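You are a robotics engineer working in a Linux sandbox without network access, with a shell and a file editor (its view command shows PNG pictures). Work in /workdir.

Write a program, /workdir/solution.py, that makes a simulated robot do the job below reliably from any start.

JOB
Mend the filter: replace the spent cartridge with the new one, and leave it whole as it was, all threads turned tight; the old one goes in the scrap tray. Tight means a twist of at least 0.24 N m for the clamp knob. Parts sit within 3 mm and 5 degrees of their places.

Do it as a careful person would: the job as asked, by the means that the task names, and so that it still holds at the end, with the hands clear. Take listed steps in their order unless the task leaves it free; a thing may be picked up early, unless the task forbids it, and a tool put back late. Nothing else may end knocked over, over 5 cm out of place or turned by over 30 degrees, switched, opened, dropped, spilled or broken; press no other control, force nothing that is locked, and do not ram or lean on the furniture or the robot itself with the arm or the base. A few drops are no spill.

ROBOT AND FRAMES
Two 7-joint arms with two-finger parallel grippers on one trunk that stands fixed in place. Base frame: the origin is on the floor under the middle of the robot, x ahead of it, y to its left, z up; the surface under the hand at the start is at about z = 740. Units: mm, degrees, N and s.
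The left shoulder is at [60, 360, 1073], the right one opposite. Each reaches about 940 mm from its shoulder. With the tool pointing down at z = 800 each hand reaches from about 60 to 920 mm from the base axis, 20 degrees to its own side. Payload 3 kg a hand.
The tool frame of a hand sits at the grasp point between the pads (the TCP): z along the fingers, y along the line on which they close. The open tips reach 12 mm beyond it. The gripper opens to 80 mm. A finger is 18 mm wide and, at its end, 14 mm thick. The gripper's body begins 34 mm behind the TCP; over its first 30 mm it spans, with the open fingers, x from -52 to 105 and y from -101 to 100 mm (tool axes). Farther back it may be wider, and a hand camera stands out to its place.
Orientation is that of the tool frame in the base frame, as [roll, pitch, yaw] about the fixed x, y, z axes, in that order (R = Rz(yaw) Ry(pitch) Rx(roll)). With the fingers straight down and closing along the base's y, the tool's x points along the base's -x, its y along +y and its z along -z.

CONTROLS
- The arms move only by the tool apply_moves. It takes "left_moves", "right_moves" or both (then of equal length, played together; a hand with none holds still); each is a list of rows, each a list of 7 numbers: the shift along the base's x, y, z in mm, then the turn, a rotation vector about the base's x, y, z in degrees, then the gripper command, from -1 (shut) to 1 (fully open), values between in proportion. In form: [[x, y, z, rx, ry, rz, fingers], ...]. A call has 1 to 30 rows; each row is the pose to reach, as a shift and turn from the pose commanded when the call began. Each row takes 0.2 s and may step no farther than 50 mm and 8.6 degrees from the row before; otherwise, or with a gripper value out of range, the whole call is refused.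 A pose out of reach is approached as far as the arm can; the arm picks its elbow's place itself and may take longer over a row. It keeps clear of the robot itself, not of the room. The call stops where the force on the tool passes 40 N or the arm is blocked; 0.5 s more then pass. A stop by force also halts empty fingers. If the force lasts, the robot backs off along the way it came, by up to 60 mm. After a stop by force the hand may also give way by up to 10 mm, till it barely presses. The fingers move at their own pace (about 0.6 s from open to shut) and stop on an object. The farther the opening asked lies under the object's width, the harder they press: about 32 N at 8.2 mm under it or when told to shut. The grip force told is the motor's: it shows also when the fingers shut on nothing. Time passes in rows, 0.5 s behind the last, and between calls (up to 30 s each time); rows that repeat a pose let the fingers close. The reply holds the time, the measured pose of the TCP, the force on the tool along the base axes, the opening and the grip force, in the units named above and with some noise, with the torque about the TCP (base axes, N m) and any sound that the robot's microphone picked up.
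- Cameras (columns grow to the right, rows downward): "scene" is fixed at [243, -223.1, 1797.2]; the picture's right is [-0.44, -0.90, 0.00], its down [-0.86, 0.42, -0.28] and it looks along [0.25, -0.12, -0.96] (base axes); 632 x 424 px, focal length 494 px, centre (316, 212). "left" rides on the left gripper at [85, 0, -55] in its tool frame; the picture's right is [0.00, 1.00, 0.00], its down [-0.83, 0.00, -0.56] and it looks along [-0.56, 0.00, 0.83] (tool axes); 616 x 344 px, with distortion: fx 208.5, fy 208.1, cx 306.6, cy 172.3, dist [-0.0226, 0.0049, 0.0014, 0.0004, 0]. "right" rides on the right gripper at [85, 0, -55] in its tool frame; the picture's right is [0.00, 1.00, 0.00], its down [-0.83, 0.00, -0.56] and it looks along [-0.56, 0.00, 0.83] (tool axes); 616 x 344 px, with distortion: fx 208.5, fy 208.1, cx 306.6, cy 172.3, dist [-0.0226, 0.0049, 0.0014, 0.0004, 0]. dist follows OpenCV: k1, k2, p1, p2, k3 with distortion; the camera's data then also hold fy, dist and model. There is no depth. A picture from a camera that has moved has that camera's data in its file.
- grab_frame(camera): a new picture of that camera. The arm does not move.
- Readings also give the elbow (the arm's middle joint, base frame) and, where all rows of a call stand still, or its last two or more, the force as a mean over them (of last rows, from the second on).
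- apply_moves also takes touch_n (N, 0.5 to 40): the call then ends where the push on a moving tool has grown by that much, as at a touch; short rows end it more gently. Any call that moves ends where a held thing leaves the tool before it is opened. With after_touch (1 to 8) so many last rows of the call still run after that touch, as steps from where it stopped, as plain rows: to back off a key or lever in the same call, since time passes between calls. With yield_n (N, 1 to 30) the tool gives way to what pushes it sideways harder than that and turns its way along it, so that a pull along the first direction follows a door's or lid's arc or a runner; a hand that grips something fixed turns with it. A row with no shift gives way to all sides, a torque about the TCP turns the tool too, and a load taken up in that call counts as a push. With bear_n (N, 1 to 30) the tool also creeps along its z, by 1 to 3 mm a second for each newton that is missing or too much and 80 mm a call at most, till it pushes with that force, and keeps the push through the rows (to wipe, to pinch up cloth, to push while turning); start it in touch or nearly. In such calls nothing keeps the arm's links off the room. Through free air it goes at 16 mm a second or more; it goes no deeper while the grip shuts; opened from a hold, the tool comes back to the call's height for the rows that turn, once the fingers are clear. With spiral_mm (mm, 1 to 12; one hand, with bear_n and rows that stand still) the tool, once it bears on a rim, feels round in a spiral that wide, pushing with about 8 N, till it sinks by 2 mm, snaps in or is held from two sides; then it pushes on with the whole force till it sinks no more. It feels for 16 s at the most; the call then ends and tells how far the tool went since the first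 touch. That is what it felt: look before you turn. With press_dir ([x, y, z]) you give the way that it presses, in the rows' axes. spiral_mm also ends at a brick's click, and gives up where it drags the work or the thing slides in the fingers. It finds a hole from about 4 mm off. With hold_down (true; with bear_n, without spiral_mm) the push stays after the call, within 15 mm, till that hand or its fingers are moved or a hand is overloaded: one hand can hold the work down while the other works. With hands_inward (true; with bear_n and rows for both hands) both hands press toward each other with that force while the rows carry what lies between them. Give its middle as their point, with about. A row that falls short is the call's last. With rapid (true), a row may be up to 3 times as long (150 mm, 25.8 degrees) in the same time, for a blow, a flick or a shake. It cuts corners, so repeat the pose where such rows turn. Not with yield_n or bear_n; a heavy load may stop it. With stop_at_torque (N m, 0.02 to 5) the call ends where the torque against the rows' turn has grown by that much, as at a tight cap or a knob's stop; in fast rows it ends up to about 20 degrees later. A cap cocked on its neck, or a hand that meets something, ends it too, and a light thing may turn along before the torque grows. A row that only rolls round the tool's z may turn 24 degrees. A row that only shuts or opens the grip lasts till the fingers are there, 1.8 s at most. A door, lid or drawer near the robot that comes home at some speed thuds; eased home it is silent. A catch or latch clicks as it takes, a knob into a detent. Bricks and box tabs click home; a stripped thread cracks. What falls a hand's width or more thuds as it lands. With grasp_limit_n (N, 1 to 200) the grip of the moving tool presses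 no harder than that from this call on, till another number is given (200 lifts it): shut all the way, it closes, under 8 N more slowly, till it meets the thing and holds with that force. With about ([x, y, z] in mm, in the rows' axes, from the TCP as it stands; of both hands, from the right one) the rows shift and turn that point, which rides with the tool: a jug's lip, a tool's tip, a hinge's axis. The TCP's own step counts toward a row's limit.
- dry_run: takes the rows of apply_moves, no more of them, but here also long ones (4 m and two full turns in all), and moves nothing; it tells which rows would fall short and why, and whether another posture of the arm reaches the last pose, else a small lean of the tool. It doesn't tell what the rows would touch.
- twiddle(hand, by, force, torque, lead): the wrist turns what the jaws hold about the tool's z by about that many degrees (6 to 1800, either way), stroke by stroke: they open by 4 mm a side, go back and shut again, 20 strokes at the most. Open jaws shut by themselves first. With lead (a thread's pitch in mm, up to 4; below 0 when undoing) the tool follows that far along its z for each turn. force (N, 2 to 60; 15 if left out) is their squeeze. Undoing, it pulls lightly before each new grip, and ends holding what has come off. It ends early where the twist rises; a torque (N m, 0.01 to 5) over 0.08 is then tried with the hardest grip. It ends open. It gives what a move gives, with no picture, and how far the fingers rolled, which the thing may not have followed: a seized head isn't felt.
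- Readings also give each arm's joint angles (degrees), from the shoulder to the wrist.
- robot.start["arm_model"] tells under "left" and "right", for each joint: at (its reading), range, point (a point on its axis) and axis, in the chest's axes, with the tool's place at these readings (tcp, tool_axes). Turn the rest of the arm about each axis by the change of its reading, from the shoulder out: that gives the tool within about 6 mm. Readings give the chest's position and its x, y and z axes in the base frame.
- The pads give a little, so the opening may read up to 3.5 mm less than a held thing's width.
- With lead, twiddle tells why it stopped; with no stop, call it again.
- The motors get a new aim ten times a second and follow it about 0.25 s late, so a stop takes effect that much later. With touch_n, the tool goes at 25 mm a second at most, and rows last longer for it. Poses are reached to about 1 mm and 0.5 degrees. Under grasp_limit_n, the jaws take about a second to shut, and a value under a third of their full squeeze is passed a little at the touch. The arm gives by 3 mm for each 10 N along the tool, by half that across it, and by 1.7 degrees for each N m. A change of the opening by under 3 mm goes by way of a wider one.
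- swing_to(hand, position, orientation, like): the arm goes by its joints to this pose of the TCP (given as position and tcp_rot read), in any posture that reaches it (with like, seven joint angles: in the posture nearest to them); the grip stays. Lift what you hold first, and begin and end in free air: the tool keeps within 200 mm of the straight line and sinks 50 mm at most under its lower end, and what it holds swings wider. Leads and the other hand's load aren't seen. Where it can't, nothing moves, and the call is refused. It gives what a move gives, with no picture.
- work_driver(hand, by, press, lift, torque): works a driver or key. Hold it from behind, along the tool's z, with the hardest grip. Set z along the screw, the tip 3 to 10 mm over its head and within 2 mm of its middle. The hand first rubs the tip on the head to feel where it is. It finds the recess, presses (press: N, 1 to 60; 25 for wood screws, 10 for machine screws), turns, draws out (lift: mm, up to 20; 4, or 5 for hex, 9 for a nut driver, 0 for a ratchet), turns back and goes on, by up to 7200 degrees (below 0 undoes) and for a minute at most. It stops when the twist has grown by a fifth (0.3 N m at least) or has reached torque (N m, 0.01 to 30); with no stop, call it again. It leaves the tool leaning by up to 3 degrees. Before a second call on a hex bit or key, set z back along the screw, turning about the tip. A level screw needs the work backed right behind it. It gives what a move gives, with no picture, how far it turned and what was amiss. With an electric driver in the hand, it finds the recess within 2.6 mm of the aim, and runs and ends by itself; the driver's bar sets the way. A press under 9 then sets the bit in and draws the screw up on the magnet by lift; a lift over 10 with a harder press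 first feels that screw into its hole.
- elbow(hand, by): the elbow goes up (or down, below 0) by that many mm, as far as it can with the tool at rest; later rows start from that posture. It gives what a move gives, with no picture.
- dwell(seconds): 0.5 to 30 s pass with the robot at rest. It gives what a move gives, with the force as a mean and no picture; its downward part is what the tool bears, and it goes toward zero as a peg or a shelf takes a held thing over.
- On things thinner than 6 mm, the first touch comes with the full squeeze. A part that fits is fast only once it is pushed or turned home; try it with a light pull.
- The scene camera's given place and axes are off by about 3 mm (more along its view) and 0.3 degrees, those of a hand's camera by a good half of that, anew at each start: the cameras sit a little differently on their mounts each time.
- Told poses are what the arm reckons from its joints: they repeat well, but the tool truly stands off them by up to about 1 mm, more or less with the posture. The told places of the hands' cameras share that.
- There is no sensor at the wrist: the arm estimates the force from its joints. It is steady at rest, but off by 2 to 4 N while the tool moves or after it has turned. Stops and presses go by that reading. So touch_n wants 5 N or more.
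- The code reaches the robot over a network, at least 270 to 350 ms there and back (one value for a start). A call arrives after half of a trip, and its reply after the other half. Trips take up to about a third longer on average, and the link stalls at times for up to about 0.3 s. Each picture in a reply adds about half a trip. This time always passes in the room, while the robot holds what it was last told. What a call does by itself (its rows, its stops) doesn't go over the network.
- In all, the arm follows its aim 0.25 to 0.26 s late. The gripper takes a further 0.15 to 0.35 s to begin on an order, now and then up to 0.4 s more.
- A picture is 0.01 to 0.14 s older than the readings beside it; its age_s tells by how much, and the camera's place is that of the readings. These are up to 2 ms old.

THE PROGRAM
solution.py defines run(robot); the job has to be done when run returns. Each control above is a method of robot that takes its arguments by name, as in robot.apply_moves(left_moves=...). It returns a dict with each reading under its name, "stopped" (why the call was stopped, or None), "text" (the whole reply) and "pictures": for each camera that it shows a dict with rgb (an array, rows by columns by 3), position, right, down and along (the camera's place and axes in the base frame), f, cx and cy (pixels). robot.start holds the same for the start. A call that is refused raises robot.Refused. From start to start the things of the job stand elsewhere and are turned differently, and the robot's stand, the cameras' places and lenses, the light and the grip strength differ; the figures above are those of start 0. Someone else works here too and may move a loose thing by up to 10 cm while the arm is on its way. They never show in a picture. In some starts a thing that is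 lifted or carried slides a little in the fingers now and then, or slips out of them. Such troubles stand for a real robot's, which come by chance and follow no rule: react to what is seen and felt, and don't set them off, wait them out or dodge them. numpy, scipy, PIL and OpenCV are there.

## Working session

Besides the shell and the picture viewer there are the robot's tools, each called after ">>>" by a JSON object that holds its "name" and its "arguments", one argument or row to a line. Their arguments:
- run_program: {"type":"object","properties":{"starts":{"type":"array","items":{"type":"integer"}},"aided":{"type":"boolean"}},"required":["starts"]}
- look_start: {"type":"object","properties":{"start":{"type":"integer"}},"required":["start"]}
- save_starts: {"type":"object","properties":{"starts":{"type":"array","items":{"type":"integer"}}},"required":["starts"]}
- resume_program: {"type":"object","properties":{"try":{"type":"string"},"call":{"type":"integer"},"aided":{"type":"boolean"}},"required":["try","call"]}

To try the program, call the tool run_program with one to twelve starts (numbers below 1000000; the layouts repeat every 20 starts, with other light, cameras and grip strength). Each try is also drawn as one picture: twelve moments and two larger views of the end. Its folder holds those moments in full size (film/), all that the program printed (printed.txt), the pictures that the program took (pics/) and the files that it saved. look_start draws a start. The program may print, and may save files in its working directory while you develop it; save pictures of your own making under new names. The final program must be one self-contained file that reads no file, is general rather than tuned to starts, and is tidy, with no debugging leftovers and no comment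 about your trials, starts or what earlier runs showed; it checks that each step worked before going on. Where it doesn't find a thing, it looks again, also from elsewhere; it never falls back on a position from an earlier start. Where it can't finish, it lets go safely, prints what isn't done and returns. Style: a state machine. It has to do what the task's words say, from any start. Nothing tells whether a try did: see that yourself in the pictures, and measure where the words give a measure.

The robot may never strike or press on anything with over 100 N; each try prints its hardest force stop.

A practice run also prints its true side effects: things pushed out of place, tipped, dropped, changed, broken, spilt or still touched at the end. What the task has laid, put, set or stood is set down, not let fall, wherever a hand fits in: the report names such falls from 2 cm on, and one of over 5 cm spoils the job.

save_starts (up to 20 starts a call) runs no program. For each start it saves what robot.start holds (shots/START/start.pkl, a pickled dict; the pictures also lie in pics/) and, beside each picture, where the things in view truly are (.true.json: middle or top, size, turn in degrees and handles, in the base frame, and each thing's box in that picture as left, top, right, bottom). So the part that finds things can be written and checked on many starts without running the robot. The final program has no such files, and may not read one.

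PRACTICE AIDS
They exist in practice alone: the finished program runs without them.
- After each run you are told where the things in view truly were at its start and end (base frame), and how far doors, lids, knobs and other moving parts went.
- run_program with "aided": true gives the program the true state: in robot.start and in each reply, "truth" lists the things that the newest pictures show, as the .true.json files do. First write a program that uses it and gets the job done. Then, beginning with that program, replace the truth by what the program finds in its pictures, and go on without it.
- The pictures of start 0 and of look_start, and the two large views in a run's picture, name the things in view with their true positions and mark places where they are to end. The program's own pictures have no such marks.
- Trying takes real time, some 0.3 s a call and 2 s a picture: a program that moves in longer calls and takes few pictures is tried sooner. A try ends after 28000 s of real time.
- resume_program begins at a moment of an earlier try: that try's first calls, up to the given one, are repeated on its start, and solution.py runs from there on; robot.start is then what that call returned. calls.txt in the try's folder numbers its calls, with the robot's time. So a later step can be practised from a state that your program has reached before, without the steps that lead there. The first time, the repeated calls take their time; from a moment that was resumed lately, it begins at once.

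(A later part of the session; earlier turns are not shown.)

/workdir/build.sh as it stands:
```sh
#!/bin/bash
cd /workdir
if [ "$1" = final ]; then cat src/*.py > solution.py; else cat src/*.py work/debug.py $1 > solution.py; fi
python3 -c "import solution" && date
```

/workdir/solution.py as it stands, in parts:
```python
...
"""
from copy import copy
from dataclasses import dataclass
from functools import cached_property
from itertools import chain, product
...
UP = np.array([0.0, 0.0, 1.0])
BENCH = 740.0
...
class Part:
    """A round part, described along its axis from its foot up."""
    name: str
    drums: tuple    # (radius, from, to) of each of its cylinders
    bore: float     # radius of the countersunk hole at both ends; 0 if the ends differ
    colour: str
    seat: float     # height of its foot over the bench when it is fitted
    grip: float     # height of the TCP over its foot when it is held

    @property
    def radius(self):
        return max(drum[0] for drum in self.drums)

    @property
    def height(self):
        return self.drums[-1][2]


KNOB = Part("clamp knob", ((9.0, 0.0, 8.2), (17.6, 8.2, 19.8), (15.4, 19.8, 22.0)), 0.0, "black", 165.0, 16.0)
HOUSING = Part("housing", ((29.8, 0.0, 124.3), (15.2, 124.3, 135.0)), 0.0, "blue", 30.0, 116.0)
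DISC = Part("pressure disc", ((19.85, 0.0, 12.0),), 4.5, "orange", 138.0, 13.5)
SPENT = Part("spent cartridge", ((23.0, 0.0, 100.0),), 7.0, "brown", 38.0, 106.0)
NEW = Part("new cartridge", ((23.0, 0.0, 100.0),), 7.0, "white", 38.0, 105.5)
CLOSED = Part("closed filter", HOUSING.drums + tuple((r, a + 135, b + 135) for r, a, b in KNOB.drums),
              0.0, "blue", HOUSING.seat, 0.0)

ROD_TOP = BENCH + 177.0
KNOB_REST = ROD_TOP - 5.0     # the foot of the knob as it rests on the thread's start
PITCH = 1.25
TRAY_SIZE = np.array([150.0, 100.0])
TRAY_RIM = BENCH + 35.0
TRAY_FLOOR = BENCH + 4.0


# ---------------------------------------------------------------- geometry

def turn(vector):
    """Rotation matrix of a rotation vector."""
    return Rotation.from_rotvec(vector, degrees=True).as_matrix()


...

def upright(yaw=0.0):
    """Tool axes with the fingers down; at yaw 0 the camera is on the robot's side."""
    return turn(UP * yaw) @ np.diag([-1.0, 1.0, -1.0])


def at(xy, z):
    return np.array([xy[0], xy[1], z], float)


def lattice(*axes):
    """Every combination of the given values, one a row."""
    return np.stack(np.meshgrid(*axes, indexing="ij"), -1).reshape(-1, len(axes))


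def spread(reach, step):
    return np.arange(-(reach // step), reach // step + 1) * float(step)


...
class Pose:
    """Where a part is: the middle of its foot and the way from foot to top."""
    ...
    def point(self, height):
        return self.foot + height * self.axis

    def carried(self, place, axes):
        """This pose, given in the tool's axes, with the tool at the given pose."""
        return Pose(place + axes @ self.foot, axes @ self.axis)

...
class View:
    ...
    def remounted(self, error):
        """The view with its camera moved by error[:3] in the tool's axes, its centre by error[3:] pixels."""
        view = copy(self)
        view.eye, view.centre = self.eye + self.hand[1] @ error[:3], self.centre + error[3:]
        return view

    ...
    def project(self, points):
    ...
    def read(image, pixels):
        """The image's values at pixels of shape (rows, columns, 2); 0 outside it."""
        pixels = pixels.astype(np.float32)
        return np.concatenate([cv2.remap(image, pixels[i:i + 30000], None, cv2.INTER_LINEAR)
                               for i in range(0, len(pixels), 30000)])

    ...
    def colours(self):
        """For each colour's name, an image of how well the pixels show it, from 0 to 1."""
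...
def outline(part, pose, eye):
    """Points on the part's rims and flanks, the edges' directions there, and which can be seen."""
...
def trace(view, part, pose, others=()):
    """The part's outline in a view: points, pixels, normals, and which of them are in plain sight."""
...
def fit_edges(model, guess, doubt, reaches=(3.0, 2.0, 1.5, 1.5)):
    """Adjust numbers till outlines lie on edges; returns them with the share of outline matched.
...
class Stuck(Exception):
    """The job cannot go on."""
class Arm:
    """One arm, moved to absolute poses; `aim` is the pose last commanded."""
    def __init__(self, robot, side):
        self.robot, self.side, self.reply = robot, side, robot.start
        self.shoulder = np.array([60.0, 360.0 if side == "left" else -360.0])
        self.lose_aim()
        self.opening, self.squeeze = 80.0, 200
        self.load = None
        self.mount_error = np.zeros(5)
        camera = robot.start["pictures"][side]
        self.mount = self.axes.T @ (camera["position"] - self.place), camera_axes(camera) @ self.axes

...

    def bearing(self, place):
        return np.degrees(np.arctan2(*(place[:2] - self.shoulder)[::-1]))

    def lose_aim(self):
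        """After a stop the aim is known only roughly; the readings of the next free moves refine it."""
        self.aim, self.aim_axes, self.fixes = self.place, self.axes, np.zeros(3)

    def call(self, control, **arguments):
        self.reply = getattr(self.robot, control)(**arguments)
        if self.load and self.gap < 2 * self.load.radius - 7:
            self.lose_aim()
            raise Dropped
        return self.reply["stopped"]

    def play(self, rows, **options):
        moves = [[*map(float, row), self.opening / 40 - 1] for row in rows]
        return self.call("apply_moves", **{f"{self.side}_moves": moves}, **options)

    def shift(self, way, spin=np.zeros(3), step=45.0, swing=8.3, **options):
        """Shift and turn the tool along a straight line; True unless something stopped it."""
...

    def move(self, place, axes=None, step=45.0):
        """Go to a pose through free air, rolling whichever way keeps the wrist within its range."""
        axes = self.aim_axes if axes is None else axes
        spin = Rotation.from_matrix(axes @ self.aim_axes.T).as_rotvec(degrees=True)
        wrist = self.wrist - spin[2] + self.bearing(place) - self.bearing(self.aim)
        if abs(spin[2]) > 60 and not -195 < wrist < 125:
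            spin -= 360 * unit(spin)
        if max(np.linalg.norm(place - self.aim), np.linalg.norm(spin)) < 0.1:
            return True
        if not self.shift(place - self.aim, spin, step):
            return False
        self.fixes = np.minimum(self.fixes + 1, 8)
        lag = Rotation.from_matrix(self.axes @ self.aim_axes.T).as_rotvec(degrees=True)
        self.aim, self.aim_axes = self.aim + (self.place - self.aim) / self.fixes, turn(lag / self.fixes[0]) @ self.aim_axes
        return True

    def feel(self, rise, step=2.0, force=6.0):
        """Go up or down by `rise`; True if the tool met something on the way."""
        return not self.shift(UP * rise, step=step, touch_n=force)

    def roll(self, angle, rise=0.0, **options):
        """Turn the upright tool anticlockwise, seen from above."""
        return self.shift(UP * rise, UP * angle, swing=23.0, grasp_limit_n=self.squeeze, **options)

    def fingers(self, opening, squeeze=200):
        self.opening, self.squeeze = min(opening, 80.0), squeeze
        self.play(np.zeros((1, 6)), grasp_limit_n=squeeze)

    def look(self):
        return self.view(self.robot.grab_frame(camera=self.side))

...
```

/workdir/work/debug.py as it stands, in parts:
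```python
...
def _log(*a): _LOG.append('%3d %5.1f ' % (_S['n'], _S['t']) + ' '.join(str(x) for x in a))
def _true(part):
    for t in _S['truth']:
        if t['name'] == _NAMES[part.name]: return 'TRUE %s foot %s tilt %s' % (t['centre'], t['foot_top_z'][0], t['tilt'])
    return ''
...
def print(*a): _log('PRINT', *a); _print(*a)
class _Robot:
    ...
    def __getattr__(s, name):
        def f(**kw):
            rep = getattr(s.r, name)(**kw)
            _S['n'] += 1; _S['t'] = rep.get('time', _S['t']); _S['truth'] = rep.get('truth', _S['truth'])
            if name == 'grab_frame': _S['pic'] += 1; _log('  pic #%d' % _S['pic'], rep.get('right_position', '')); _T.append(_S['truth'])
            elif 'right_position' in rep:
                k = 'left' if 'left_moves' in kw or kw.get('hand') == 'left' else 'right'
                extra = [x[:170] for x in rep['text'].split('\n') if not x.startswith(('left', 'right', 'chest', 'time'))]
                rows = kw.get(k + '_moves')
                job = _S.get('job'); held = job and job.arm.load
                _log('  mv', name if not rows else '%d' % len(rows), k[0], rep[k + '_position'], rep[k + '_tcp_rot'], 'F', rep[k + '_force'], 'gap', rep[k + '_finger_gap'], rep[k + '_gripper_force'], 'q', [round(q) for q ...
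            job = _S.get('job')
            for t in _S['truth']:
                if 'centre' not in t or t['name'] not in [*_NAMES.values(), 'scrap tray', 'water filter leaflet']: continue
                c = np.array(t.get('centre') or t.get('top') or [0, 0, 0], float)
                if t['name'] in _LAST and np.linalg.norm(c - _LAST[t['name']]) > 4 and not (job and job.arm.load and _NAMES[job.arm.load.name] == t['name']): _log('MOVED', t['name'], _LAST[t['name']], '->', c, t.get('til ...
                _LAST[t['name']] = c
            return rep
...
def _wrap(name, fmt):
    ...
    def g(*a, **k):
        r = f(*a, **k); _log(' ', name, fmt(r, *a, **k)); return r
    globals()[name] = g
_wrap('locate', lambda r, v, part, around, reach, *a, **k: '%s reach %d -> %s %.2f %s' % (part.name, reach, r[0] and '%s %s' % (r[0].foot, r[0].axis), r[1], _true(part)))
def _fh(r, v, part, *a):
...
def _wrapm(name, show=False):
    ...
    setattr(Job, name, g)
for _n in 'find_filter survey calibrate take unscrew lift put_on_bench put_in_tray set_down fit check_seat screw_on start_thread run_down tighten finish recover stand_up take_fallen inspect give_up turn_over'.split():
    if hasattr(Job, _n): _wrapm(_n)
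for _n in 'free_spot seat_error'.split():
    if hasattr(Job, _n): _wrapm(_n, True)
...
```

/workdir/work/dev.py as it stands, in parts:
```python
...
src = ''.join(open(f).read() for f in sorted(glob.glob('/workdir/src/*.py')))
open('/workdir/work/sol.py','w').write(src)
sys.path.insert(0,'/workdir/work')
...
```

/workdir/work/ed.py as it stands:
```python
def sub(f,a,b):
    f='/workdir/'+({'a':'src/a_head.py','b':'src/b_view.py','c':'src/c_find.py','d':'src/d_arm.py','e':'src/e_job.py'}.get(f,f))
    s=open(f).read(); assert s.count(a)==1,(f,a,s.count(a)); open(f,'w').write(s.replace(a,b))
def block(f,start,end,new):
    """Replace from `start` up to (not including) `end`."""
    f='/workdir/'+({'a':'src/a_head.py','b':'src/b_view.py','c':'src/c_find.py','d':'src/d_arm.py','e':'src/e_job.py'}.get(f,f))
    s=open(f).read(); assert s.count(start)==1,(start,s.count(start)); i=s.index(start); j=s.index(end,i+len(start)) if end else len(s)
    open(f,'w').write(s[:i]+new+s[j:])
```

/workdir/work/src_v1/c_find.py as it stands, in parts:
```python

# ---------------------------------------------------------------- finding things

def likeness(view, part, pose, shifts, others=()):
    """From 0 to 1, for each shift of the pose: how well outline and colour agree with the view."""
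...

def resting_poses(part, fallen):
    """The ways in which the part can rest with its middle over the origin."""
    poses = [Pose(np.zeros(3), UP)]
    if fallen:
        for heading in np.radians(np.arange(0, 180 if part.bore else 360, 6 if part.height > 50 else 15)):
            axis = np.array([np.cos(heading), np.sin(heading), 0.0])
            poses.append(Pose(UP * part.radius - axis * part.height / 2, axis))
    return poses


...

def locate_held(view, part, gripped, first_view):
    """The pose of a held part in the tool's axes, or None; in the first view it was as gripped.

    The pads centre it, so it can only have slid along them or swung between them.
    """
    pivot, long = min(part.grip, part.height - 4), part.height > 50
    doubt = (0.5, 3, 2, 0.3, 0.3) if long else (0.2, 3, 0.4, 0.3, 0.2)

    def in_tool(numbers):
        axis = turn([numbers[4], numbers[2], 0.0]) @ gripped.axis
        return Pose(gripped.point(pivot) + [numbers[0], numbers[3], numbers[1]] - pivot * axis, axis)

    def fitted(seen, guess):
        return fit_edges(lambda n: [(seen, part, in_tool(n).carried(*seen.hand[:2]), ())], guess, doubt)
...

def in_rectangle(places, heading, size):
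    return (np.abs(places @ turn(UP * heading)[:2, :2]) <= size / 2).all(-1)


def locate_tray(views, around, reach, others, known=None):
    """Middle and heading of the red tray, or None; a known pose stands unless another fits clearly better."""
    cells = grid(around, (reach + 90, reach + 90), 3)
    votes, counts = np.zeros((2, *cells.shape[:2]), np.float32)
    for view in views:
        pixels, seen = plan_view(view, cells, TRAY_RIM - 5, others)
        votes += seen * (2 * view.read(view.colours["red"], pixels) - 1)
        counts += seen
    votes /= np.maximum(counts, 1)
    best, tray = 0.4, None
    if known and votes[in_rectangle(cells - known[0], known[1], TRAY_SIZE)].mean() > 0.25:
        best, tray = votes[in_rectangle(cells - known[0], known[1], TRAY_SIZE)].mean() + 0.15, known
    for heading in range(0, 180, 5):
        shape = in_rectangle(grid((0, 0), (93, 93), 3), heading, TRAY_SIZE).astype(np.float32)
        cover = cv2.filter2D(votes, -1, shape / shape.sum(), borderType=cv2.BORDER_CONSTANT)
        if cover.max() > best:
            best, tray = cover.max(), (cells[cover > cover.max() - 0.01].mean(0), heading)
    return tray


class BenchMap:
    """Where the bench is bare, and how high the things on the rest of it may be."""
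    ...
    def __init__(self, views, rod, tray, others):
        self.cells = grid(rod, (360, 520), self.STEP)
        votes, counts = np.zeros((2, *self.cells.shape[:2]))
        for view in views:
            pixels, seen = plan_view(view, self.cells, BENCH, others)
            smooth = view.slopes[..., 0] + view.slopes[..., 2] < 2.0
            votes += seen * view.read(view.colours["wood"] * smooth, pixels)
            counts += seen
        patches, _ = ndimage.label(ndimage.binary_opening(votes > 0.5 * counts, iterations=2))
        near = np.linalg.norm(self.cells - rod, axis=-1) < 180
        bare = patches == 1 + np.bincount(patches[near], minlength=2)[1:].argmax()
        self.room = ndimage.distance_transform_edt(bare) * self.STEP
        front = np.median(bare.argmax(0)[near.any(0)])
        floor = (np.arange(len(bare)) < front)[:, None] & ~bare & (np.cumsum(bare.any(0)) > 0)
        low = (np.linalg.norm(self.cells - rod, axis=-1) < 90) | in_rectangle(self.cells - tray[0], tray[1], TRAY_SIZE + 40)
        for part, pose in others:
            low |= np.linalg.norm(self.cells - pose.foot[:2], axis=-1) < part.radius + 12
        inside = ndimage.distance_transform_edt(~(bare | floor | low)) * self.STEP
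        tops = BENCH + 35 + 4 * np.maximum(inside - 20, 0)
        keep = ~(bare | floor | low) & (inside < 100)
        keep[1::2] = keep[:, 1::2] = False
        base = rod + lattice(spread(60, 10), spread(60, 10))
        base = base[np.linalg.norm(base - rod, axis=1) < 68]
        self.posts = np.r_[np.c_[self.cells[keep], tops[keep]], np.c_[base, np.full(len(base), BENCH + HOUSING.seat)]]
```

```bash
cd /workdir && cat > work/e8.py <<'EOF'
import sys; sys.path.insert(0,'/workdir/work')
from ed import *
# ---- a
sub('a','''    grip: float     # height of the TCP over its foot when it is held
''','''    grip: float     # height of the TCP over its foot when it is held
    waist: float    # height at which a leaning hand can hold it with the palm clear
    tilts: tuple    # of its axis, in the ways that it can lie after a fall
''')
block('a','''    @property
    def height(self):''','ROD_TOP =','''    @property
    def height(self):
        return self.drums[-1][2]

    @property
    def opening(self):
        """The gap of the fingers as they come and go."""
        return 2 * self.radius + 20

    def middle(self, pose):
        return pose.point(self.height / 2)

    def sag(self, axis):
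        """How far its lowest point is under its middle when its axis points that way."""
        return max(radius * np.hypot(*axis[:2]) - (end - self.height / 2) * axis[2]
                   for radius, *ends in self.drums for end in ends)


KNOB = Part("clamp knob", ((9.0, 0.0, 8.2), (17.6, 8.2, 19.8), (15.4, 19.8, 22.0)), bore=0.0, colour="black",
            seat=165.0, grip=16.0, waist=14.0, tilts=(44, 90, 180))
HOUSING = Part("housing", ((29.8, 0.0, 124.3), (15.2, 124.3, 135.0)), bore=0.0, colour="blue",
               seat=30.0, grip=116.0, waist=106.0, tilts=(90,))
DISC = Part("pressure disc", ((19.85, 0.0, 12.0),), bore=4.5, colour="orange",
            seat=138.0, grip=13.5, waist=6.0, tilts=(90,))
SPENT = Part("spent cartridge", ((23.0, 0.0, 100.0),), bore=7.0, colour="brown",
             seat=38.0, grip=106.0, waist=75.0, tilts=(90,))
NEW = replace(SPENT, name="new cartridge", colour="white", grip=105.5)
CLOSED = replace(HOUSING, name="closed filter",
                 drums=HOUSING.drums + tuple((r, a + HOUSING.height, b + HOUSING.height) for r, a, b in KNOB.drums))

''')
sub('a','import dataclass\n','import dataclass, replace\n')
# ---- b
block('b','def upright(','def at(','''def downward(yaw=0.0, lean=0.0):
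    """Tool axes with the fingers down: at yaw 0 the camera is on the robot's side, and a lean raises it."""
    return turn(UP * yaw) @ np.diag([-1.0, 1.0, -1.0]) @ turn([0.0, lean, 0.0])


def tilt(axis):
    return np.degrees(np.arccos(np.clip(axis[2], -1.0, 1.0)))


def heading(way):
    return np.degrees(np.arctan2(way[1], way[0]))


''')
block('b','''    @property
    def tilt(self):''','# ------','''    def held(self, place, axes):
        """This pose in the axes of a tool at the given pose."""
        return Pose((self.foot - place) @ axes, self.axis @ axes)


''')
# ---- c
block('c','def resting_poses(','def locate_held(','''def agreement(views, part, pose, shifts, others):
    """The likeness in the two views that show the part best."""
    return np.sort([likeness(view, part, pose, shifts, others) for view in views], axis=0)[-2:].mean(0)


def resting_axes(part):
    """The ways in which the part's axis can point after a fall."""
    headings = np.arange(0, 180 if part.bore else 360, 6 if part.height > 50 else 15)
    return [turn(UP * angle) @ turn([0, lean, 0]) @ UP
            for lean in (0, *part.tilts) for angle in (headings if lean % 180 else [0])]


def tiles(around, reach, floor=BENCH):
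    """The middles of the 20 mm squares that cover the floor within reach of a place."""
    steps = lattice(spread(reach + 10, 20), spread(reach + 10, 20), [0.0])
    return at(around, floor) + steps[np.linalg.norm(steps, axis=1) < reach + 20]


def refine(views, part, pose, others=(), doubt=(4.0, 4.0, 0.01)):
    """The pose fitted to the views' edges, and its likeness; `doubt` is that about its x, y and z."""
    def posed(numbers):
        axis = turn(UP * numbers[3]) @ pose.axis
        return Pose(part.middle(pose) + numbers[:3] - axis * part.height / 2, axis)

    numbers, _ = fit_edges(lambda n: [(view, part, posed(n), others) for view in views], np.zeros(4), (*doubt, 6))
    return posed(numbers), agreement(views, part, posed(numbers), np.zeros((1, 3)), others)[0]


def locate(views, part, ground, axes=(UP,), others=()):
    """The likeliest pose of a part that rests on one of the ground's tiles, and its likeness."""
    distance = np.linalg.norm(ground + UP * part.height - views[0].eye, axis=1).min(initial=np.inf)
    count = int(np.clip(14 * views[0].focal[0] / distance, 6, 20))
    fine = ((np.arange(count) + 0.5) / count - 0.5) * 20
    shifts, found = lattice(fine, fine, [0.0]), []
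    for axis in axes:
        rest = Pose(UP * part.sag(axis) - axis * part.height / 2, axis)
        marks = rest.point(np.array([[0.3], [0.6], [1.0]]) * part.height)
        probes = ground[:, None] + (marks[:, None] + lattice(spread(14, 7), spread(14, 7), [0.0])).reshape(-1, 3)
        shades = [view.read(view.colours[part.colour], view.project(probes)).mean(1) for view in views]
        for tile in ground[np.max(shades, axis=0) > 0.12]:
            scores = agreement(views, part, Pose(tile + rest.foot, axis), shifts, others)
            found.append((Pose(tile + rest.foot + shifts[scores.argmax()], axis), scores.max()))
    found = sorted(found, key=lambda f: -f[1])[:5 + len(axes) // 4]
    found = [refine(views, part, pose, others) for pose, score in found if score > 0.1]
    return max(found, key=lambda f: f[1], default=(None, 0.0))


''')
sub('b','''for i in range(0, len(pixels), 30000)])''','''for i in range(0, len(pixels), 30000)] or [pixels[..., 0]])''')
sub('c','pivot, long = min(part.grip, part.height - 4), part.height > 50','pivot, long = min(-gripped.foot @ gripped.axis, part.height - 4), part.height > 50')
s=open('/workdir/src/c_find.py').read()
s=s.replace('def in_rectangle(places, heading, size):\n    return (np.abs(places @ turn(UP * heading)','def in_rectangle(places, angle, size):\n    return (np.abs(places @ turn(UP * angle)')
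s=s.replace('for heading in range(0, 180, 5):','for angle in range(0, 180, 5):').replace('3), heading, TRAY_SIZE)','3), angle, TRAY_SIZE)').replace('.mean(0), heading)','.mean(0), angle)')
open('/workdir/src/c_find.py','w').write(s)
block('c','        front = np.median(',None,'''        wall_side = np.cumsum(bare.any(0)) == 0
        front = np.median(bare.argmax(0)[near.any(0)])
        off_edge = (np.arange(len(bare)) < front)[:, None] & ~bare & ~wall_side
        from_rod = np.linalg.norm(self.cells - rod, axis=-1)
        known = bare | (from_rod < 90) | in_rectangle(self.cells - tray[0], tray[1], TRAY_SIZE + 40)
        for part, pose in others:
            known |= np.linalg.norm(self.cells - pose.foot[:2], axis=-1) < part.radius + 12
        inside = ndimage.distance_transform_edt(~(known | off_edge)) * self.STEP
        self.top = (inside < 20) & ~off_edge & (from_rod > 50)
        heights = BENCH + 35 + np.minimum(np.where(wall_side, 30, 3) * np.maximum(inside - 20, 0), 300)
        keep = (inside > 0) & (inside < np.where(wall_side, 50, 100))
        keep[1::2] = keep[:, 1::2] = False
        base = rod + lattice(spread(60, 10), spread(60, 10))
        base = base[np.linalg.norm(base - rod, axis=1) < 68]
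        self.posts = np.r_[np.c_[self.cells[keep], heights[keep]], np.c_[base, np.full(len(base), BENCH + HOUSING.seat)]]

    def bears(self, places):
        """Which of the places are on the open bench top."""
        index = (places[:, :2] - self.cells[0, 0]) / self.STEP
        return ndimage.map_coordinates(self.top, index.T, order=0)
''')
# ---- d
sub('d','''        self.load = None
''','''        self.load, self.width = None, 0.0
''')
sub('d','self.gap < 2 * self.load.radius - 7','self.gap < self.width - 6')
block('d','    def bearing(','    def lose_aim','''    def bearing(self, place):
        return heading(place[:2] - self.shoulder)

''')
sub('d','def move(self, place, axes=None, step=45.0):','def move(self, place, axes=None, step=45.0, **options):')
sub('d','''        if not self.shift(place - self.aim, spin, step):
            return False
''','''        if not self.shift(place - self.aim, spin, step, **options):
            return False
        if np.linalg.norm(self.place - self.aim) > 8:
            self.aim, self.fixes = self.place, np.zeros(3)
            return False
''')
sub('d','''    def feel(self,''','''    def creep(self, place):
        """Go slowly to a place among other things; True unless the tool touched one."""
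        return self.move(place, step=5.0, touch_n=12.0)

    def reaches(self, place, axes):
        """Whether the tool can turn to the given axes where it is, and then go to the place."""
        spin = Rotation.from_matrix(axes @ self.aim_axes.T).as_rotvec(degrees=True)
        rows = [[*map(float, np.r_[share * (place - self.aim), spin]), self.opening / 40 - 1] for share in (0, 1)]
        return "fall short" not in self.robot.dry_run(**{f"{self.side}_moves": rows})["text"]

    def feel(self,''')
sub('d','self.opening, self.squeeze = min(opening, 80.0), squeeze','self.opening, self.squeeze = opening, squeeze')
EOF
python3 work/e8.py
cat > src/d2_room.py <<'EOF'


# ---------------------------------------------------------------- room for the hand

LEANS = (-32, -16, 0, 16, 32, 50)   # beyond these the gripper's body would meet the bench


def setting_lean(held_axis, lean):
    """The lean at which to set down a part gripped at `lean`.

    That is one which stands it up, or lays it down from its head, and else the same.
    """
    best = np.clip(np.degrees(np.arctan2(held_axis[0], -held_axis[2])), LEANS[0], LEANS[-1])
    before, after = (tilt(downward(0, angle) @ held_axis) for angle in (lean, best))
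    return best if after < 15 or before - after > 70 else lean


@dataclass
class Stance:
    """A pose of the hand at a part, with the room that it has there."""
    place: np.ndarray
    yaw: float
    lean: float
    room: float

    @property
    def axes(self):
        return downward(self.yaw, self.lean)


class Clutter:
    """All that the arm's hand must miss as it handles a part; posts are rows of x, y and top height."""

    def __init__(self, arm, part, posts):
        self.arm, self.part, self.posts = arm, part, posts
        points = (posts[:, None] - np.outer(np.arange(0, 340, 20), UP)).reshape(-1, 3)
        self.points = points[points[:, 2] > BENCH]
        tips, shanks = part.opening / 2 + 16, part.opening / 2 + 40
        self.boxes = np.array([((-10, -tips, -10), (10, tips, 12)), ((-13, -shanks, -34), (13, shanks, -10)),
                               ((-52, -101, -100), (105, 101, -34)), ((-55, -55, -290), (55, 55, -100))])

    def room(self, place, axes):
        """The hand's distance from everything, up to 25 mm; along the fingers less will do."""
        points = (self.points - place) @ axes
        points = points[(np.abs(points[:, :2]) < 130).all(1), None]
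        x, y, z = np.maximum(np.maximum(self.boxes[:, 0] - points, points - self.boxes[:, 1]), 0).T
        return np.min(np.maximum(np.hypot(x, y), 2.5 * z), initial=25.0)

    def yaws(self, place, first, step):
        """The yaws, in steps from a given one, that are within the wrist's range at a place."""
        return [yaw for yaw in first + spread(360, step) if -90 < yaw - self.arm.bearing(place) < 160]

    def stances(self, point, in_tool=np.zeros(3), lean=0.0, liked=0.0):
        """Stances that bring a point of the tool to a given point: the roomiest near the liked yaw first."""
        found = []
        for yaw in self.yaws(point, liked, 15):
            axes = downward(yaw, lean)
            found.append(Stance(point - axes @ in_tool, yaw, lean, self.room(point - axes @ in_tool, axes)))
        return sorted(found, key=lambda stance: 0.06 * abs(stance.yaw - liked) - stance.room)

    def rescues(self, pose):
        """Stances for gripping the part however it rests, each after its merit: most if it can then be righted."""
        step = 15 if abs(pose.axis[2]) > 0.98 else 180 if self.part.height > 50 else 90
        floor, found = self.part.middle(pose)[2] - self.part.sag(pose.axis), []
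        for yaw, lean in product(self.yaws(pose.foot, heading(pose.axis), step), LEANS):
            axes = downward(yaw, lean)
            place = pose.point(self.part.waist) - 5 * axes[:, 2]
            place[2] = max(place[2], floor + 19)
            stance, held_axis = Stance(place, yaw, lean, self.room(place, axes)), pose.axis @ axes
            righted = abs(setting_lean(held_axis, lean) - lean) > 10
            if stance.room > 2:
                found.append((stance.room + 25 * righted - 0.1 * abs(lean), stance))
        return sorted(found, key=lambda choice: -choice[0])
EOF
mv src/d2_room.py src/dd_room.py; ls src
cat > src/e_job.py <<'EOF'


# ---------------------------------------------------------------- the job

PLAN = ((KNOB, "bench"), (HOUSING, "bench"), (DISC, "bench"), (SPENT, "tray"),
        (NEW, "rod"), (DISC, "rod"), (HOUSING, "rod"), (KNOB, "rod"))
CLEAR_HEIGHT = BENCH + 205.0
STROKE = 252.0
TIGHT = 0.4     # N m; well over the 0.24 that is asked


class Job:
    """The state machine: each state is a method that returns the next one."""

    def __init__(self, robot):
        self.arm, self.idle_arm = Arm(robot, "right"), Arm(robot, "left")
        self.plan = list(PLAN)
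        self.detour = False     # the part goes to a free place first, to be gripped anew
        self.stack = [SPENT, DISC, HOUSING, KNOB]
        self.threaded = True
        self.poses = {}         # of the parts that are not on the rod
        self.yaws = {}          # of the hand as it set each part down
        self.in_hand = None     # pose of the held part in the tool's axes
        self.as_gripped = None  # that pose as the part was lifted, with a view of it
        self.gripping = None    # the stance in which the part is taken
        self.spot = None        # where it is to be set down
        self.rod = self.tray = self.bench = None
        self.setbacks = Counter()
        self.failures = 0

    # ---- what is known

    @property
    def part(self):
        return self.plan[0][0]

    @property
    def goal(self):
        return "bench" if self.detour else self.plan[0][1]

    def seated(self, part):
        return Pose(at(self.rod, KNOB_REST if part == KNOB and not self.threaded else BENCH + part.seat), UP)

    def held_pose(self):
        return self.in_hand.carried(self.arm.place, self.arm.axes)

    def others(self, part=None):
        """Every part but the given one, with its pose."""
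        known = {**{fitted: self.seated(fitted) for fitted in self.stack}, **self.poses}
        if self.arm.load:
            known[self.arm.load] = self.held_pose()
        return [(other, pose) for other, pose in known.items() if other != part]

    def in_tray(self, places):
        return in_rectangle(places[..., :2] - self.tray[0], self.tray[1], TRAY_SIZE)

    def ground(self, around, reach):
        """Tiles of the bench and the tray's floor near a place."""
        places = tiles(around, reach)
        places[self.in_tray(places), 2] = TRAY_FLOOR
        return places[self.in_tray(places) | self.bench.bears(places) | (reach < 30)]

    def setback(self, what, limit=4):
        """Count a step that did not work, and give up when it keeps failing."""
        print(what)
        self.setbacks[what] += 1
        if self.setbacks[what] > limit:
            raise Stuck(what)

    # ---- choosing places

    def clutter(self):
        """All that is in the way as the next part is handled."""
        circle = np.array([[np.cos(a), np.sin(a), 0.0] for a in np.arange(12) * np.pi / 6])
        rim = lattice(np.linspace(-0.5, 0.5, 13), np.linspace(-0.5, 0.5, 9)) * TRAY_SIZE
        rim = self.tray[0] + rim[(np.abs(rim) > TRAY_SIZE / 2 - 1).any(1)] @ turn(UP * self.tray[1])[:2, :2].T
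        posts = [self.bench.posts, at(self.rod, ROD_TOP) + 5 * circle, np.c_[rim, np.full(len(rim), TRAY_RIM)]]
        for (other, pose), share in product(self.others(self.part), (0, 0.33, 0.67, 1)):
            bulge = UP * other.radius * np.hypot(*pose.axis[:2])
            posts.append(pose.point(share * other.height) + bulge + other.radius * circle)
        if SPENT in self.stack and self.arm.load:
            posts.append(at(self.tray[0], TRAY_FLOOR + SPENT.height) + 35 * circle)
        return Clutter(self.arm, self.part, np.concatenate(posts))

    def settings(self, spot, clutter):
        """Stances in which the held part rests on a spot, the best first."""
        part, lean = self.part, setting_lean(self.in_hand.axis, self.gripping.lean)
        axis = downward(0, lean) @ self.in_hand.axis
        return clutter.stances(spot + UP * part.sag(axis), part.middle(self.in_hand), lean)

    def free_spot(self):
        """A bare place on the bench where the hand can set its part down and fetch it again."""
        clutter = self.clutter()
        cells, room = self.bench.cells[::3, ::3].reshape(-1, 2), self.bench.room[::3, ::3].ravel()
        reach = np.linalg.norm(cells - self.arm.shoulder, axis=1)
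        fit = (room > self.part.radius + 12) & (reach > 330) & (reach < 760) & ~self.in_tray(cells)
        cells, room, reach = cells[fit], room[fit], reach[fit]
        loose = clutter.posts[len(self.bench.posts):, :2]
        room = np.minimum(room, np.linalg.norm(cells[:, None] - loose, axis=-1).min(1))
        merit = (np.minimum(room, 90) - 0.15 * np.linalg.norm(cells - self.rod, axis=1)
                 - 0.5 * np.maximum(420 - reach, 0) - 0.5 * np.maximum(reach - 700, 0))
        best, spot = -np.inf, None
        for i in np.argsort(-merit):
            if merit[i] + 4 * 25 <= best:
                break
            hand_room = self.settings(at(cells[i], BENCH), clutter)[0].room
            if hand_room > 5 and room[i] > self.part.radius + 12 and merit[i] + 4 * hand_room > best:
                best, spot = merit[i] + 4 * hand_room, at(cells[i], BENCH)
        if spot is None:
            raise Stuck(f"there is no free place for the {self.part.name}")
        return spot

    # ---- moving

    def go(self, place, axes=None):
        while not self.arm.move(place, axes):
            self.setback("the arm was stopped in free air", limit=2)
            self.arm.shift(UP * 20)

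    def clear_height(self):
        """The height of the TCP at which hand and load pass over everything."""
        if not self.arm.load:
            return CLEAR_HEIGHT + 12
        return CLEAR_HEIGHT + np.linalg.norm(self.in_hand.foot) + self.part.radius * np.hypot(*self.in_hand.axis[:2])

    def travel(self, xy, yaw=0.0, height=0.0):
        """Rise till hand and load are clear of everything, right the hand, then cross to over a place."""
        clear, leaning = self.clear_height(), tilt(-self.arm.aim_axes[:, 2]) > 10
        if self.arm.aim[2] < clear - 5:
            self.go(at(self.arm.aim, clear + 40 * leaning))
        if leaning:
            self.go(self.arm.aim, downward(heading(self.arm.aim_axes[:, 1]) - 90))
        self.go(at(xy, max(clear, height)), downward(yaw))

    def hover(self, stances):
        """Bring the hand high over the first of the stances that the arm reaches; returns that one."""
        for stance in stances[:6]:
            leaning = abs(stance.lean) > 10
            self.travel(stance.place, stance.yaw, self.clear_height() + 40 * leaning)
            if not leaning or self.arm.reaches(stance.place, stance.axes):
                self.go(self.arm.aim, stance.axes)
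                return stance
        raise Stuck(f"the hand has no room to handle the {self.part.name}")

    def bring_foot(self, place):
        """Move the held part's foot to a place, with the part upright."""
        axes = Rotation.align_vectors([UP], [downward() @ self.in_hand.axis])[0].as_matrix() @ downward()
        self.go(place - axes @ self.in_hand.foot, axes)

    def let_go(self):
        self.arm.load = None
        self.arm.fingers(self.part.opening)

    # ---- looking

    def look_over(self, xy, height=0.0):
        """A picture from over a place, or from as near to it as wall, leaflet and robot allow."""
        self.travel(np.clip(xy[:2], (310, self.rod[1] - 250), self.rod + (60, 300)), height=height)
        return self.arm.look()

    def wide_views(self):
        """Pictures from high over several places near the filter."""
        for offset in ((-115, 160), (-115, -110), (-20, 30), (-170, 30), (-100, 280)):
            yield self.look_over(self.rod + offset, BENCH + 390)

    def confirm(self, view, part, pose):
        """Note the exact pose of a part if the view shows it about as given; True if it does."""
        pose, score = locate([view], part, self.ground(part.middle(pose), 0), [pose.axis], self.others(part))
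        if score > 0.35:
            self.poses[part] = pose
        return score > 0.35

    def examine(self, part, around):
        """Look at a place from three sides and note how the part rests there; True if it is there."""
        views = [self.look_over(around[:2] + offset) for offset in ((-50, 0), (40, 130), (40, -130))]
        pose, score = locate(views, part, self.ground(around, 25), resting_axes(part), self.others(part))
        if score > 0.5:
            self.poses[part] = pose
        return score > 0.5

    def search(self, part, origin, view):
        """Find a part that has left a place, and may have fallen over."""
        self.poses.pop(part, None)
        ground = self.ground(origin, 450)
        for view in chain([view], self.wide_views()):
            pose, score = locate([view], part, ground, resting_axes(part), self.others(part))
            if score < 0.35:
                continue
            if self.examine(part, part.middle(pose)):
                pose = self.poses[part]
                if part.bore and tilt(pose.axis) > 45 and pose.axis[:2] @ (part.middle(pose) - origin)[:2] < 0:
                    self.poses[part] = Pose(pose.point(part.height), -pose.axis)
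                return
            ground = ground[np.linalg.norm((ground - part.middle(pose))[:, :2], axis=1) > 30]
        raise Stuck(f"the {part.name} is not to be seen")

    def follow_parts(self, view):
        """Find again the free parts that the view shows to be gone from their places."""
        gone = []
        for part, pose in list(self.poses.items()):
            in_sight = trace(view, part, pose, self.others(part))[3].sum() / outline(part, pose, view.eye)[2].sum()
            if in_sight > 0.8 and not self.confirm(view, part, pose):
                gone.append((part, pose.foot))
        for part, origin in gone:
            self.search(part, origin, view)

    def follow_tray(self, view):
        """Note where the tray now is, looking from elsewhere if need be; True unless it is plainly where it was."""
        before = self.tray[0]
        for tries, view in enumerate(chain([view], self.wide_views())):
            tray = locate_tray([view], before, 150, self.others(), self.tray)
            if tray:
                self.tray = tray
                return tries > 0 or np.linalg.norm(tray[0] - before) > 12
        raise Stuck("the scrap tray is not to be seen")

    def measure_hold(self):
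        """Look how the held part sits in the fingers now; returns the view."""
        view = self.arm.look()
        self.in_hand = locate_held(view, self.part, *self.as_gripped) or self.in_hand
        return view

    def seat_error(self, part):
        """Look from over the rod how far the part stands off its seat; infinity if it isn't seen near there."""
        seat = self.seated(part)
        pose, score = refine([self.look_over(self.rod)], part, seat, doubt=(0.2, 0.2, 3.0))
        return abs(pose.foot[2] - seat.foot[2]) if score > 0.4 else np.inf

    # ---- states: finding one's way about

    def find_filter(self):
        """Park the left arm and find the filter."""
        views = [arm.view(arm.reply) for arm in (self.arm, self.idle_arm)]
        if not all(self.idle_arm.move(at(xy, BENCH + 470)) for xy in (self.idle_arm.aim, (340, 470))):
            raise Stuck("the left arm cannot be parked")
        self.rod = self.arm.shoulder + (480, 100)
        for view in chain(views, self.wide_views()):
            pose, score = locate([view], CLOSED, tiles(self.rod, 350, BENCH + CLOSED.seat))
            if score > 0.58:
                self.rod = pose.foot[:2]
                return self.survey
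        raise Stuck("the filter is not to be seen")

    def survey(self):
        """Find the new cartridge and the tray, and map the bench."""
        views = []
        for view in self.wide_views():
            views.append(view)
            pose, score = locate([view], CLOSED, tiles(self.rod, 30, BENCH + CLOSED.seat))
            if score > 0.5:
                self.rod = pose.foot[:2]
            self.tray = locate_tray(views, self.rod, 350, self.others())
            if self.tray and len(views) > 1:
                pose, score = max((locate([v], NEW, tiles(self.rod, 400), others=self.others()) for v in views[-2:]),
                                  key=lambda found: found[1])
                if score > 0.55:
                    self.poses[NEW] = pose
                    self.bench = BenchMap(views, self.rod, self.tray, self.others())
                    return self.calibrate
        raise Stuck("the new cartridge or the scrap tray is not to be seen")

    def calibrate(self):
        """Look at the filter from all round, for the rod's axis and the camera's true seat."""
        views, sightings = [], []
        for yaw, height in ((0, 260), (150, 215), (40, 215), (-80, 215)):
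            self.go(at(self.rod, BENCH + height))
            self.arm.roll(self.arm.wrist + yaw)
            views.append(self.arm.look())
            pose, score = locate(views[-1:], CLOSED, tiles(self.rod, 10, BENCH + CLOSED.seat))
            if score < 0.35:
                self.setback("the filter is not clear in the picture", limit=2)
                return self.calibrate
            sightings.append(pose.foot[:2])
        rows = np.concatenate([np.c_[np.eye(2), -view.hand[1][:2, :2]] for view in views])
        rough = np.linalg.lstsq(rows, np.concatenate(sightings), rcond=None)[0]

        def model(numbers):
            axis = turn([*numbers[7:], 0.0]) @ UP
            pose = Pose(at(numbers, ROD_TOP) - axis * (ROD_TOP - BENCH - CLOSED.seat), axis)
            return [(view.remounted(numbers[2:7]), CLOSED, pose, ()) for view in views]

        numbers, share = fit_edges(model, [*rough, 0, 0, 0, 0, 0], (3, 3, 2, 2, 1.5, 0.7, 0.7, 0.15, 0.15),
                                   (4.0, 3.0, 2.0, 2.0, 1.5, 1.5))
        if share < 0.35:
            self.setback("the filter is not clear in the picture", limit=2)
            return self.calibrate
        self.rod, self.arm.mount_error = numbers[:2], numbers[2:7]
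        return self.take

    # ---- states: taking a part

    def take(self):
        """Open the fingers for the next part and choose how to come at it."""
        self.arm.opening, self.detour = self.part.opening, False
        return self.approach_stack if self.part in self.stack else self.approach

    def approach_stack(self):
        """Bring the open fingers just over the top part on the rod."""
        place = self.seated(self.part).point(self.part.grip)
        self.gripping = self.hover([Stance(place, yaw=0.0, lean=0.0, room=np.inf)])
        self.go(at(place, max(place[2] + 20, ROD_TOP - 10)))
        return self.grip

    def approach(self):
        """Bring the open fingers just over a part that stands free, watching that nothing is moved."""
        part, pose = self.part, self.poses[self.part]
        first = self.clutter().stances(pose.point(part.grip), liked=self.yaws.get(part, 0.0))[0]
        if tilt(pose.axis) > 10 or first.room < 2:
            return self.lean_in
        self.hover([first])
        for height in (45.0, 20.0):
            view = self.arm.look()
            if not self.confirm(view, part, self.poses[part]):
                self.setback(f"the {part.name} is not where it was")
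                self.search(part, pose.foot, view)
                return self.take
            if height > 30:
                self.follow_parts(view)
            place = self.poses[part].point(part.grip)
            self.gripping = self.clutter().stances(place, liked=first.yaw)[0]
            if (np.linalg.norm((place - self.arm.aim)[:2]) > 15 or self.gripping.yaw != first.yaw
                    or not self.arm.creep(place + UP * (max(part.height - part.grip, 0) + height))):
                self.setback(f"things near the {part.name} have moved", limit=6)
                return self.take
        return self.grip

    def lean_in(self):
        """Bring the open fingers over a part that has fallen or is hemmed in, to take it to a free place."""
        self.setback(f"the {self.part.name} cannot be taken from above", limit=8)
        self.detour = True
        self.gripping = self.hover([stance for _, stance in self.clutter().rescues(self.poses[self.part])])
        return self.grip if self.arm.creep(self.gripping.place + UP * 30) else self.look_again

    def grip(self):
        """Feel down round the part and close the fingers on it."""
        part, place = self.part, self.gripping.place
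        if self.arm.feel(place[2] - self.arm.aim[2], step=4.0, force=7.0) and self.arm.place[2] > place[2] + 2:
            return self.look_again
        self.arm.fingers(0)
        self.in_hand = self.poses.get(part, self.seated(part)).held(at(place, self.arm.place[2]), self.gripping.axes)
        self.arm.width = part.height if abs(self.in_hand.axis[1]) > 0.9 else 2 * part.radius
        if abs(self.arm.gap + 0.8 - self.arm.width) > (5 if self.detour else 3):
            self.arm.fingers(part.opening)
            return self.look_again
        return self.unscrew if part == KNOB and self.threaded else self.lift

    def look_again(self):
        """After a grip that failed, find out anew how things stand."""
        part = self.part
        self.setback(f"the fingers did not get hold of the {part.name}")
        if part in self.poses:
            origin = self.poses[part].foot
            view = self.look_over(origin, BENCH + 300)
            self.follow_tray(view)
            self.search(part, origin, view)
            self.follow_parts(view)
        return self.take

    def unscrew(self):
        """Undo the knob stroke by stroke till a light pull lifts it."""
        for _ in range(14):
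            self.arm.fingers(2 * KNOB.radius + 11)
            self.arm.roll(self.arm.wrist - 88)
            self.arm.fingers(0)
            height = self.arm.aim[2] + PITCH * STROKE / 360
            self.arm.roll(STROKE, PITCH * STROKE / 360)
            if not self.arm.feel(4.0, step=1.5):
                self.threaded = False
                return self.lift
            self.go(at(self.rod, height))
        raise Stuck("the clamp knob does not come off")

    def lift(self):
        """Note how the gripped part looks in the fingers; from the rod, take it straight up."""
        part = self.arm.load = self.part
        self.as_gripped = self.in_hand, self.arm.look()
        self.poses.pop(part, None)
        if part in self.stack:
            self.stack.remove(part)
            if not self.arm.move(at(self.arm.aim, self.clear_height()), step=20.0):
                raise Stuck(f"the {part.name} does not come off the rod")
        return self.carry

    # ---- states: putting it somewhere

    def carry(self):
        return {"rod": self.fit, "bench": self.carry_to_bench, "tray": self.carry_to_tray}[self.goal]

    def carry_to_bench(self):
        """Carry the held part over a free place, and see that the place is still free."""
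        self.spot = self.free_spot()
        planned = self.settings(self.spot, self.clutter())[0]
        self.travel(planned.place, planned.yaw)
        view = self.measure_hold()
        self.tray = locate_tray([view], self.tray[0], 120, self.others(), self.tray) or self.tray
        self.follow_parts(view)
        if self.in_tray(self.spot) or self.settings(self.spot, self.clutter())[0].room < min(planned.room, 15) - 3:
            self.setback("the chosen place is no longer free")
            return self.carry
        return self.set_down

    def carry_to_tray(self):
        """Carry the held part over the middle of the tray."""
        self.spot = at(self.tray[0], TRAY_FLOOR)
        planned = self.settings(self.spot, self.clutter())[0]
        self.travel(planned.place, planned.yaw)
        view = self.measure_hold()
        if self.follow_tray(view) and np.linalg.norm(self.tray[0] - self.spot[:2]) > 12:
            self.setback("the scrap tray has moved")
            return self.carry
        self.follow_parts(view)
        return self.set_down

    def set_down(self):
        """Lower the held part till it rests, and let go."""
        part, clutter = self.part, self.clutter()
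        stances = self.settings(self.spot, clutter)
        if tilt(stances[0].axes @ self.in_hand.axis) > 30:
            def prospect(stance):
                rescues = clutter.rescues(self.in_hand.carried(stance.place, stance.axes))
                return 10 * min(stance.room, 8) + max((merit for merit, _ in rescues), default=0)

            stances.sort(key=prospect, reverse=True)
        stance = self.hover(stances)
        if (not self.arm.creep(stance.place + UP * 45) or self.goal == "tray" and self.follow_tray(self.arm.look())
                or not self.arm.creep(stance.place + UP * 10)):
            self.setback(f"the way down is not free for the {part.name}")
            return self.carry
        self.arm.feel(-15.0)
        if abs(self.arm.place[2] - stance.place[2]) > 4:
            self.measure_hold()
        pose = self.held_pose()
        if part.middle(pose)[2] - part.sag(pose.axis) > self.spot[2] + (8 if self.detour else 4):
            self.setback(f"the way down is not free for the {part.name}")
            return self.carry
        self.let_go()
        self.poses[part], self.yaws[part] = Pose(self.spot, UP), stance.yaw
        return self.check_standing

    def check_standing(self):
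        """See that the part stands where it was set down."""
        part = self.part
        if self.detour:
            self.search(part, self.held_pose().foot, self.look_over(self.spot))
            return self.withdraw if self.failures else self.take
        self.go(self.arm.aim + UP * 70)
        view = self.arm.look()
        if not self.confirm(view, part, self.poses[part]):
            self.search(part, self.spot, view)
        return self.next_step

    def fit(self):
        """Lower the held part over the rod onto its seat."""
        part, rest = self.part, self.seated(self.part).foot[2]
        self.travel(self.rod)
        height = ROD_TOP + 6
        for attempt in range(6):
            self.measure_hold()
            self.bring_foot(at(self.rod, height))
            for stop, step, force in ((ROD_TOP - 4, 1.5, 6.0), (rest + 12, 4.0, 9.0), (rest - 4, 2.0, 7.0)):
                if height > stop + 2 and self.arm.feel(stop - height, step, force):
                    break
                height = min(height, stop)
            if self.held_pose().foot[2] > rest + 1.8 and attempt % 2:
                self.arm.play(np.zeros((3, 6)), bear_n=6, spiral_mm=4)
                self.arm.lose_aim()
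                self.arm.feel(rest - 4 - self.held_pose().foot[2], 3.0, force=8.0)
            if self.held_pose().foot[2] < rest + 1.8:
                self.let_go()
                self.stack.append(part)
                return self.start_thread if part == KNOB else self.check_seat
            print(f"the {part.name} caught on its way down")
            self.arm.shift(UP * 5)
            height = self.held_pose().foot[2]
        self.setback(f"the {part.name} does not go onto the rod", limit=2)
        self.detour = True
        return self.carry

    def check_seat(self):
        """See that the fitted part sits in its place."""
        if self.seat_error(self.part) > 3:
            self.setback(f"the {self.part.name} is not on its seat", limit=2)
            return self.take
        return self.next_step

    # ---- states: screwing the knob on

    def stroke_on(self, press=0.0):
        """One clockwise stroke on the knob with a light grip."""
        self.arm.fingers(2 * KNOB.radius + 11)
        self.arm.roll(self.arm.wrist + STROKE - 88)
        self.arm.fingers(0, squeeze=14)
        if not self.arm.roll(-STROKE, -PITCH * STROKE / 360 - press):
            self.setback("a stroke on the clamp knob was stopped")

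    def start_thread(self):
        """Turn the knob that rests on the rod till a light pull no longer lifts it."""
        self.go(self.seated(KNOB).point(KNOB.grip), downward())
        self.stroke_on(press=0.8)
        self.stroke_on()
        height = self.arm.aim[2]
        self.arm.fingers(0)
        self.threaded = self.arm.feel(4.0, step=1.5)
        self.go(at(self.rod, height))
        if self.threaded:
            return self.run_down
        self.let_go()
        self.setback("the clamp knob has not taken the thread", limit=3)
        return self.start_thread

    def run_down(self):
        """Spin the knob down to just over the housing."""
        while self.arm.aim[2] > self.seated(KNOB).point(KNOB.grip)[2]:
            self.stroke_on()
        return self.tighten

    def twist(self):
        """Turn the knob on; returns how far the fingers rolled before it was tight, infinity if it never was."""
        self.arm.fingers(2 * KNOB.radius + 11)
        self.arm.roll(self.arm.wrist + 60)
        self.go(self.seated(KNOB).point(KNOB.grip))
        stopped = self.arm.call("twiddle", hand=self.arm.side, by=720, force=30, torque=TIGHT, lead=PITCH)
        self.arm.lose_aim()
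        return self.arm.reply["fingers rolled"] if "torque" in (stopped or "") else np.inf

    def tighten(self):
        """Turn the knob till a fresh twist finds it tight at once, and see that it is home."""
        if self.twist() > 120:
            self.setback("tightening the clamp knob", limit=6)
            return self.tighten
        self.let_go()
        if self.seat_error(KNOB) > 1.5:
            self.setback("the clamp knob is tight but not home", limit=1)
            return self.take
        return self.next_step

    # ---- states: going on, recovering, ending

    def next_step(self):
        self.plan.pop(0)
        return self.take if self.plan else self.check_tray

    def check_tray(self):
        """See that the spent cartridge is still in the tray."""
        view = self.look_over(self.tray[0], BENCH + 300)
        self.follow_tray(view)
        self.follow_parts(view)
        if not self.in_tray(SPENT.middle(self.poses[SPENT])):
            self.plan.append((SPENT, "tray"))
            self.setback("the spent cartridge is not in the scrap tray", limit=2)
            return self.take
        print("done")
        return self.withdraw

    def recover(self):
        """Find the part that has left the fingers."""
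        part, origin = self.part, self.held_pose().foot
        self.let_go()
        self.setback(f"the {part.name} slipped out of the fingers")
        if np.linalg.norm(origin[:2] - self.rod) < 25 and self.seat_error(part) < 3:
            self.stack.append(part)
        else:
            self.search(part, origin, self.look_over(origin, BENCH + 300))
        return self.withdraw if self.failures else self.take

    def give_up(self, reason):
        """Say what is left undone; returns the state that ends the job safely."""
        self.failures += 1
        print("cannot go on:", reason)
        if self.failures == 1:
            print("not done:", "; ".join(f"{part.name} to the {goal}" for part, goal in self.plan) or "the last check")
            if self.arm.load:
                self.detour = True
                return self.carry
        return self.withdraw if self.failures < 3 else None

    def withdraw(self):
        """Lower anything still held till it rests, open the fingers and take the hand clear."""
        if self.arm.load:
            self.arm.feel(BENCH + 12 - self.arm.aim[2], step=4.0)
            self.let_go()
        self.arm.fingers(max(self.arm.opening, KNOB.opening))
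        self.travel(self.arm.aim, height=BENCH + 350)

    def run(self):
        state = self.find_filter
        while state:
            try:
                state = state()
            except Dropped:
                state = self.recover
            except (Stuck, self.arm.robot.Refused) as reason:
                state = self.give_up(reason)


def run(robot):
    Job(robot).run()
EOF
python3 - <<'EOF'
import sys; sys.path.insert(0,'/workdir/work')
from ed import *
sub('a','from copy import copy','from collections import Counter\nfrom copy import copy')
f='work/debug.py'
sub(f,"lambda r, v, part, around, reach, *a, **k: '%s reach %d -> %s %.2f %s' % (part.name, reach, r[0] and '%s %s' % (r[0].foot, r[0].axis), r[1], _true(part))","lambda r, v, part, g, *a, **k: '%s v%d t%d -> %s %.2f %s' % (part.name, len(v), len(g), r[0] and '%s tilt %.0f hd %.0f' % (part.middle(r[0]), tilt(r[0].axis), heading(r[0].axis)), r[1], _true(part))")
block(f,"for _n in 'find_filter","    if hasattr(Job, _n): _wrapm(_n)\n","for _n in 'find_filter survey calibrate take approach approach_stack lean_in grip look_again unscrew lift carry_to_bench carry_to_tray set_down check_standing fit check_seat start_thread run_down tighten check_tray recover withdraw'.split():\n")
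sub(f,"'free_spot seat_error'","'free_spot seat_error hover twist examine'")
sub(f,"r = f(*a, **k); _log(' ', name, fmt(r, *a, **k)); return r","import time; t=time.process_time(); r = f(*a, **k); t=time.process_time()-t; _log(' ', name, fmt(r, *a, **k), 'cpu %.0f' % t if t > 2 else ''); return r")
sub(f,"            if name == 'grab_frame':","            if name == 'twiddle': _log('KEYS', [k for k in rep if not k.startswith(('left','right','chest'))])\n            if name == 'dry_run': _log('  DRY', rep['text'][:200].replace('\\n', ' | '))\n            elif name == 'grab_frame':")
EOF
./build.sh && python3 -m pyflakes solution.py 2>&1 | head; ls src; wc -l solution.py
```

```text
a_head.py
b_view.py
c_find.py
d_arm.py
dd_room.py
e_job.py
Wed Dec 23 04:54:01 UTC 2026
python3.13: No module named pyflakes
a_head.py
b_view.py
c_find.py
d_arm.py
dd_room.py
e_job.py
1413 solution.py
```

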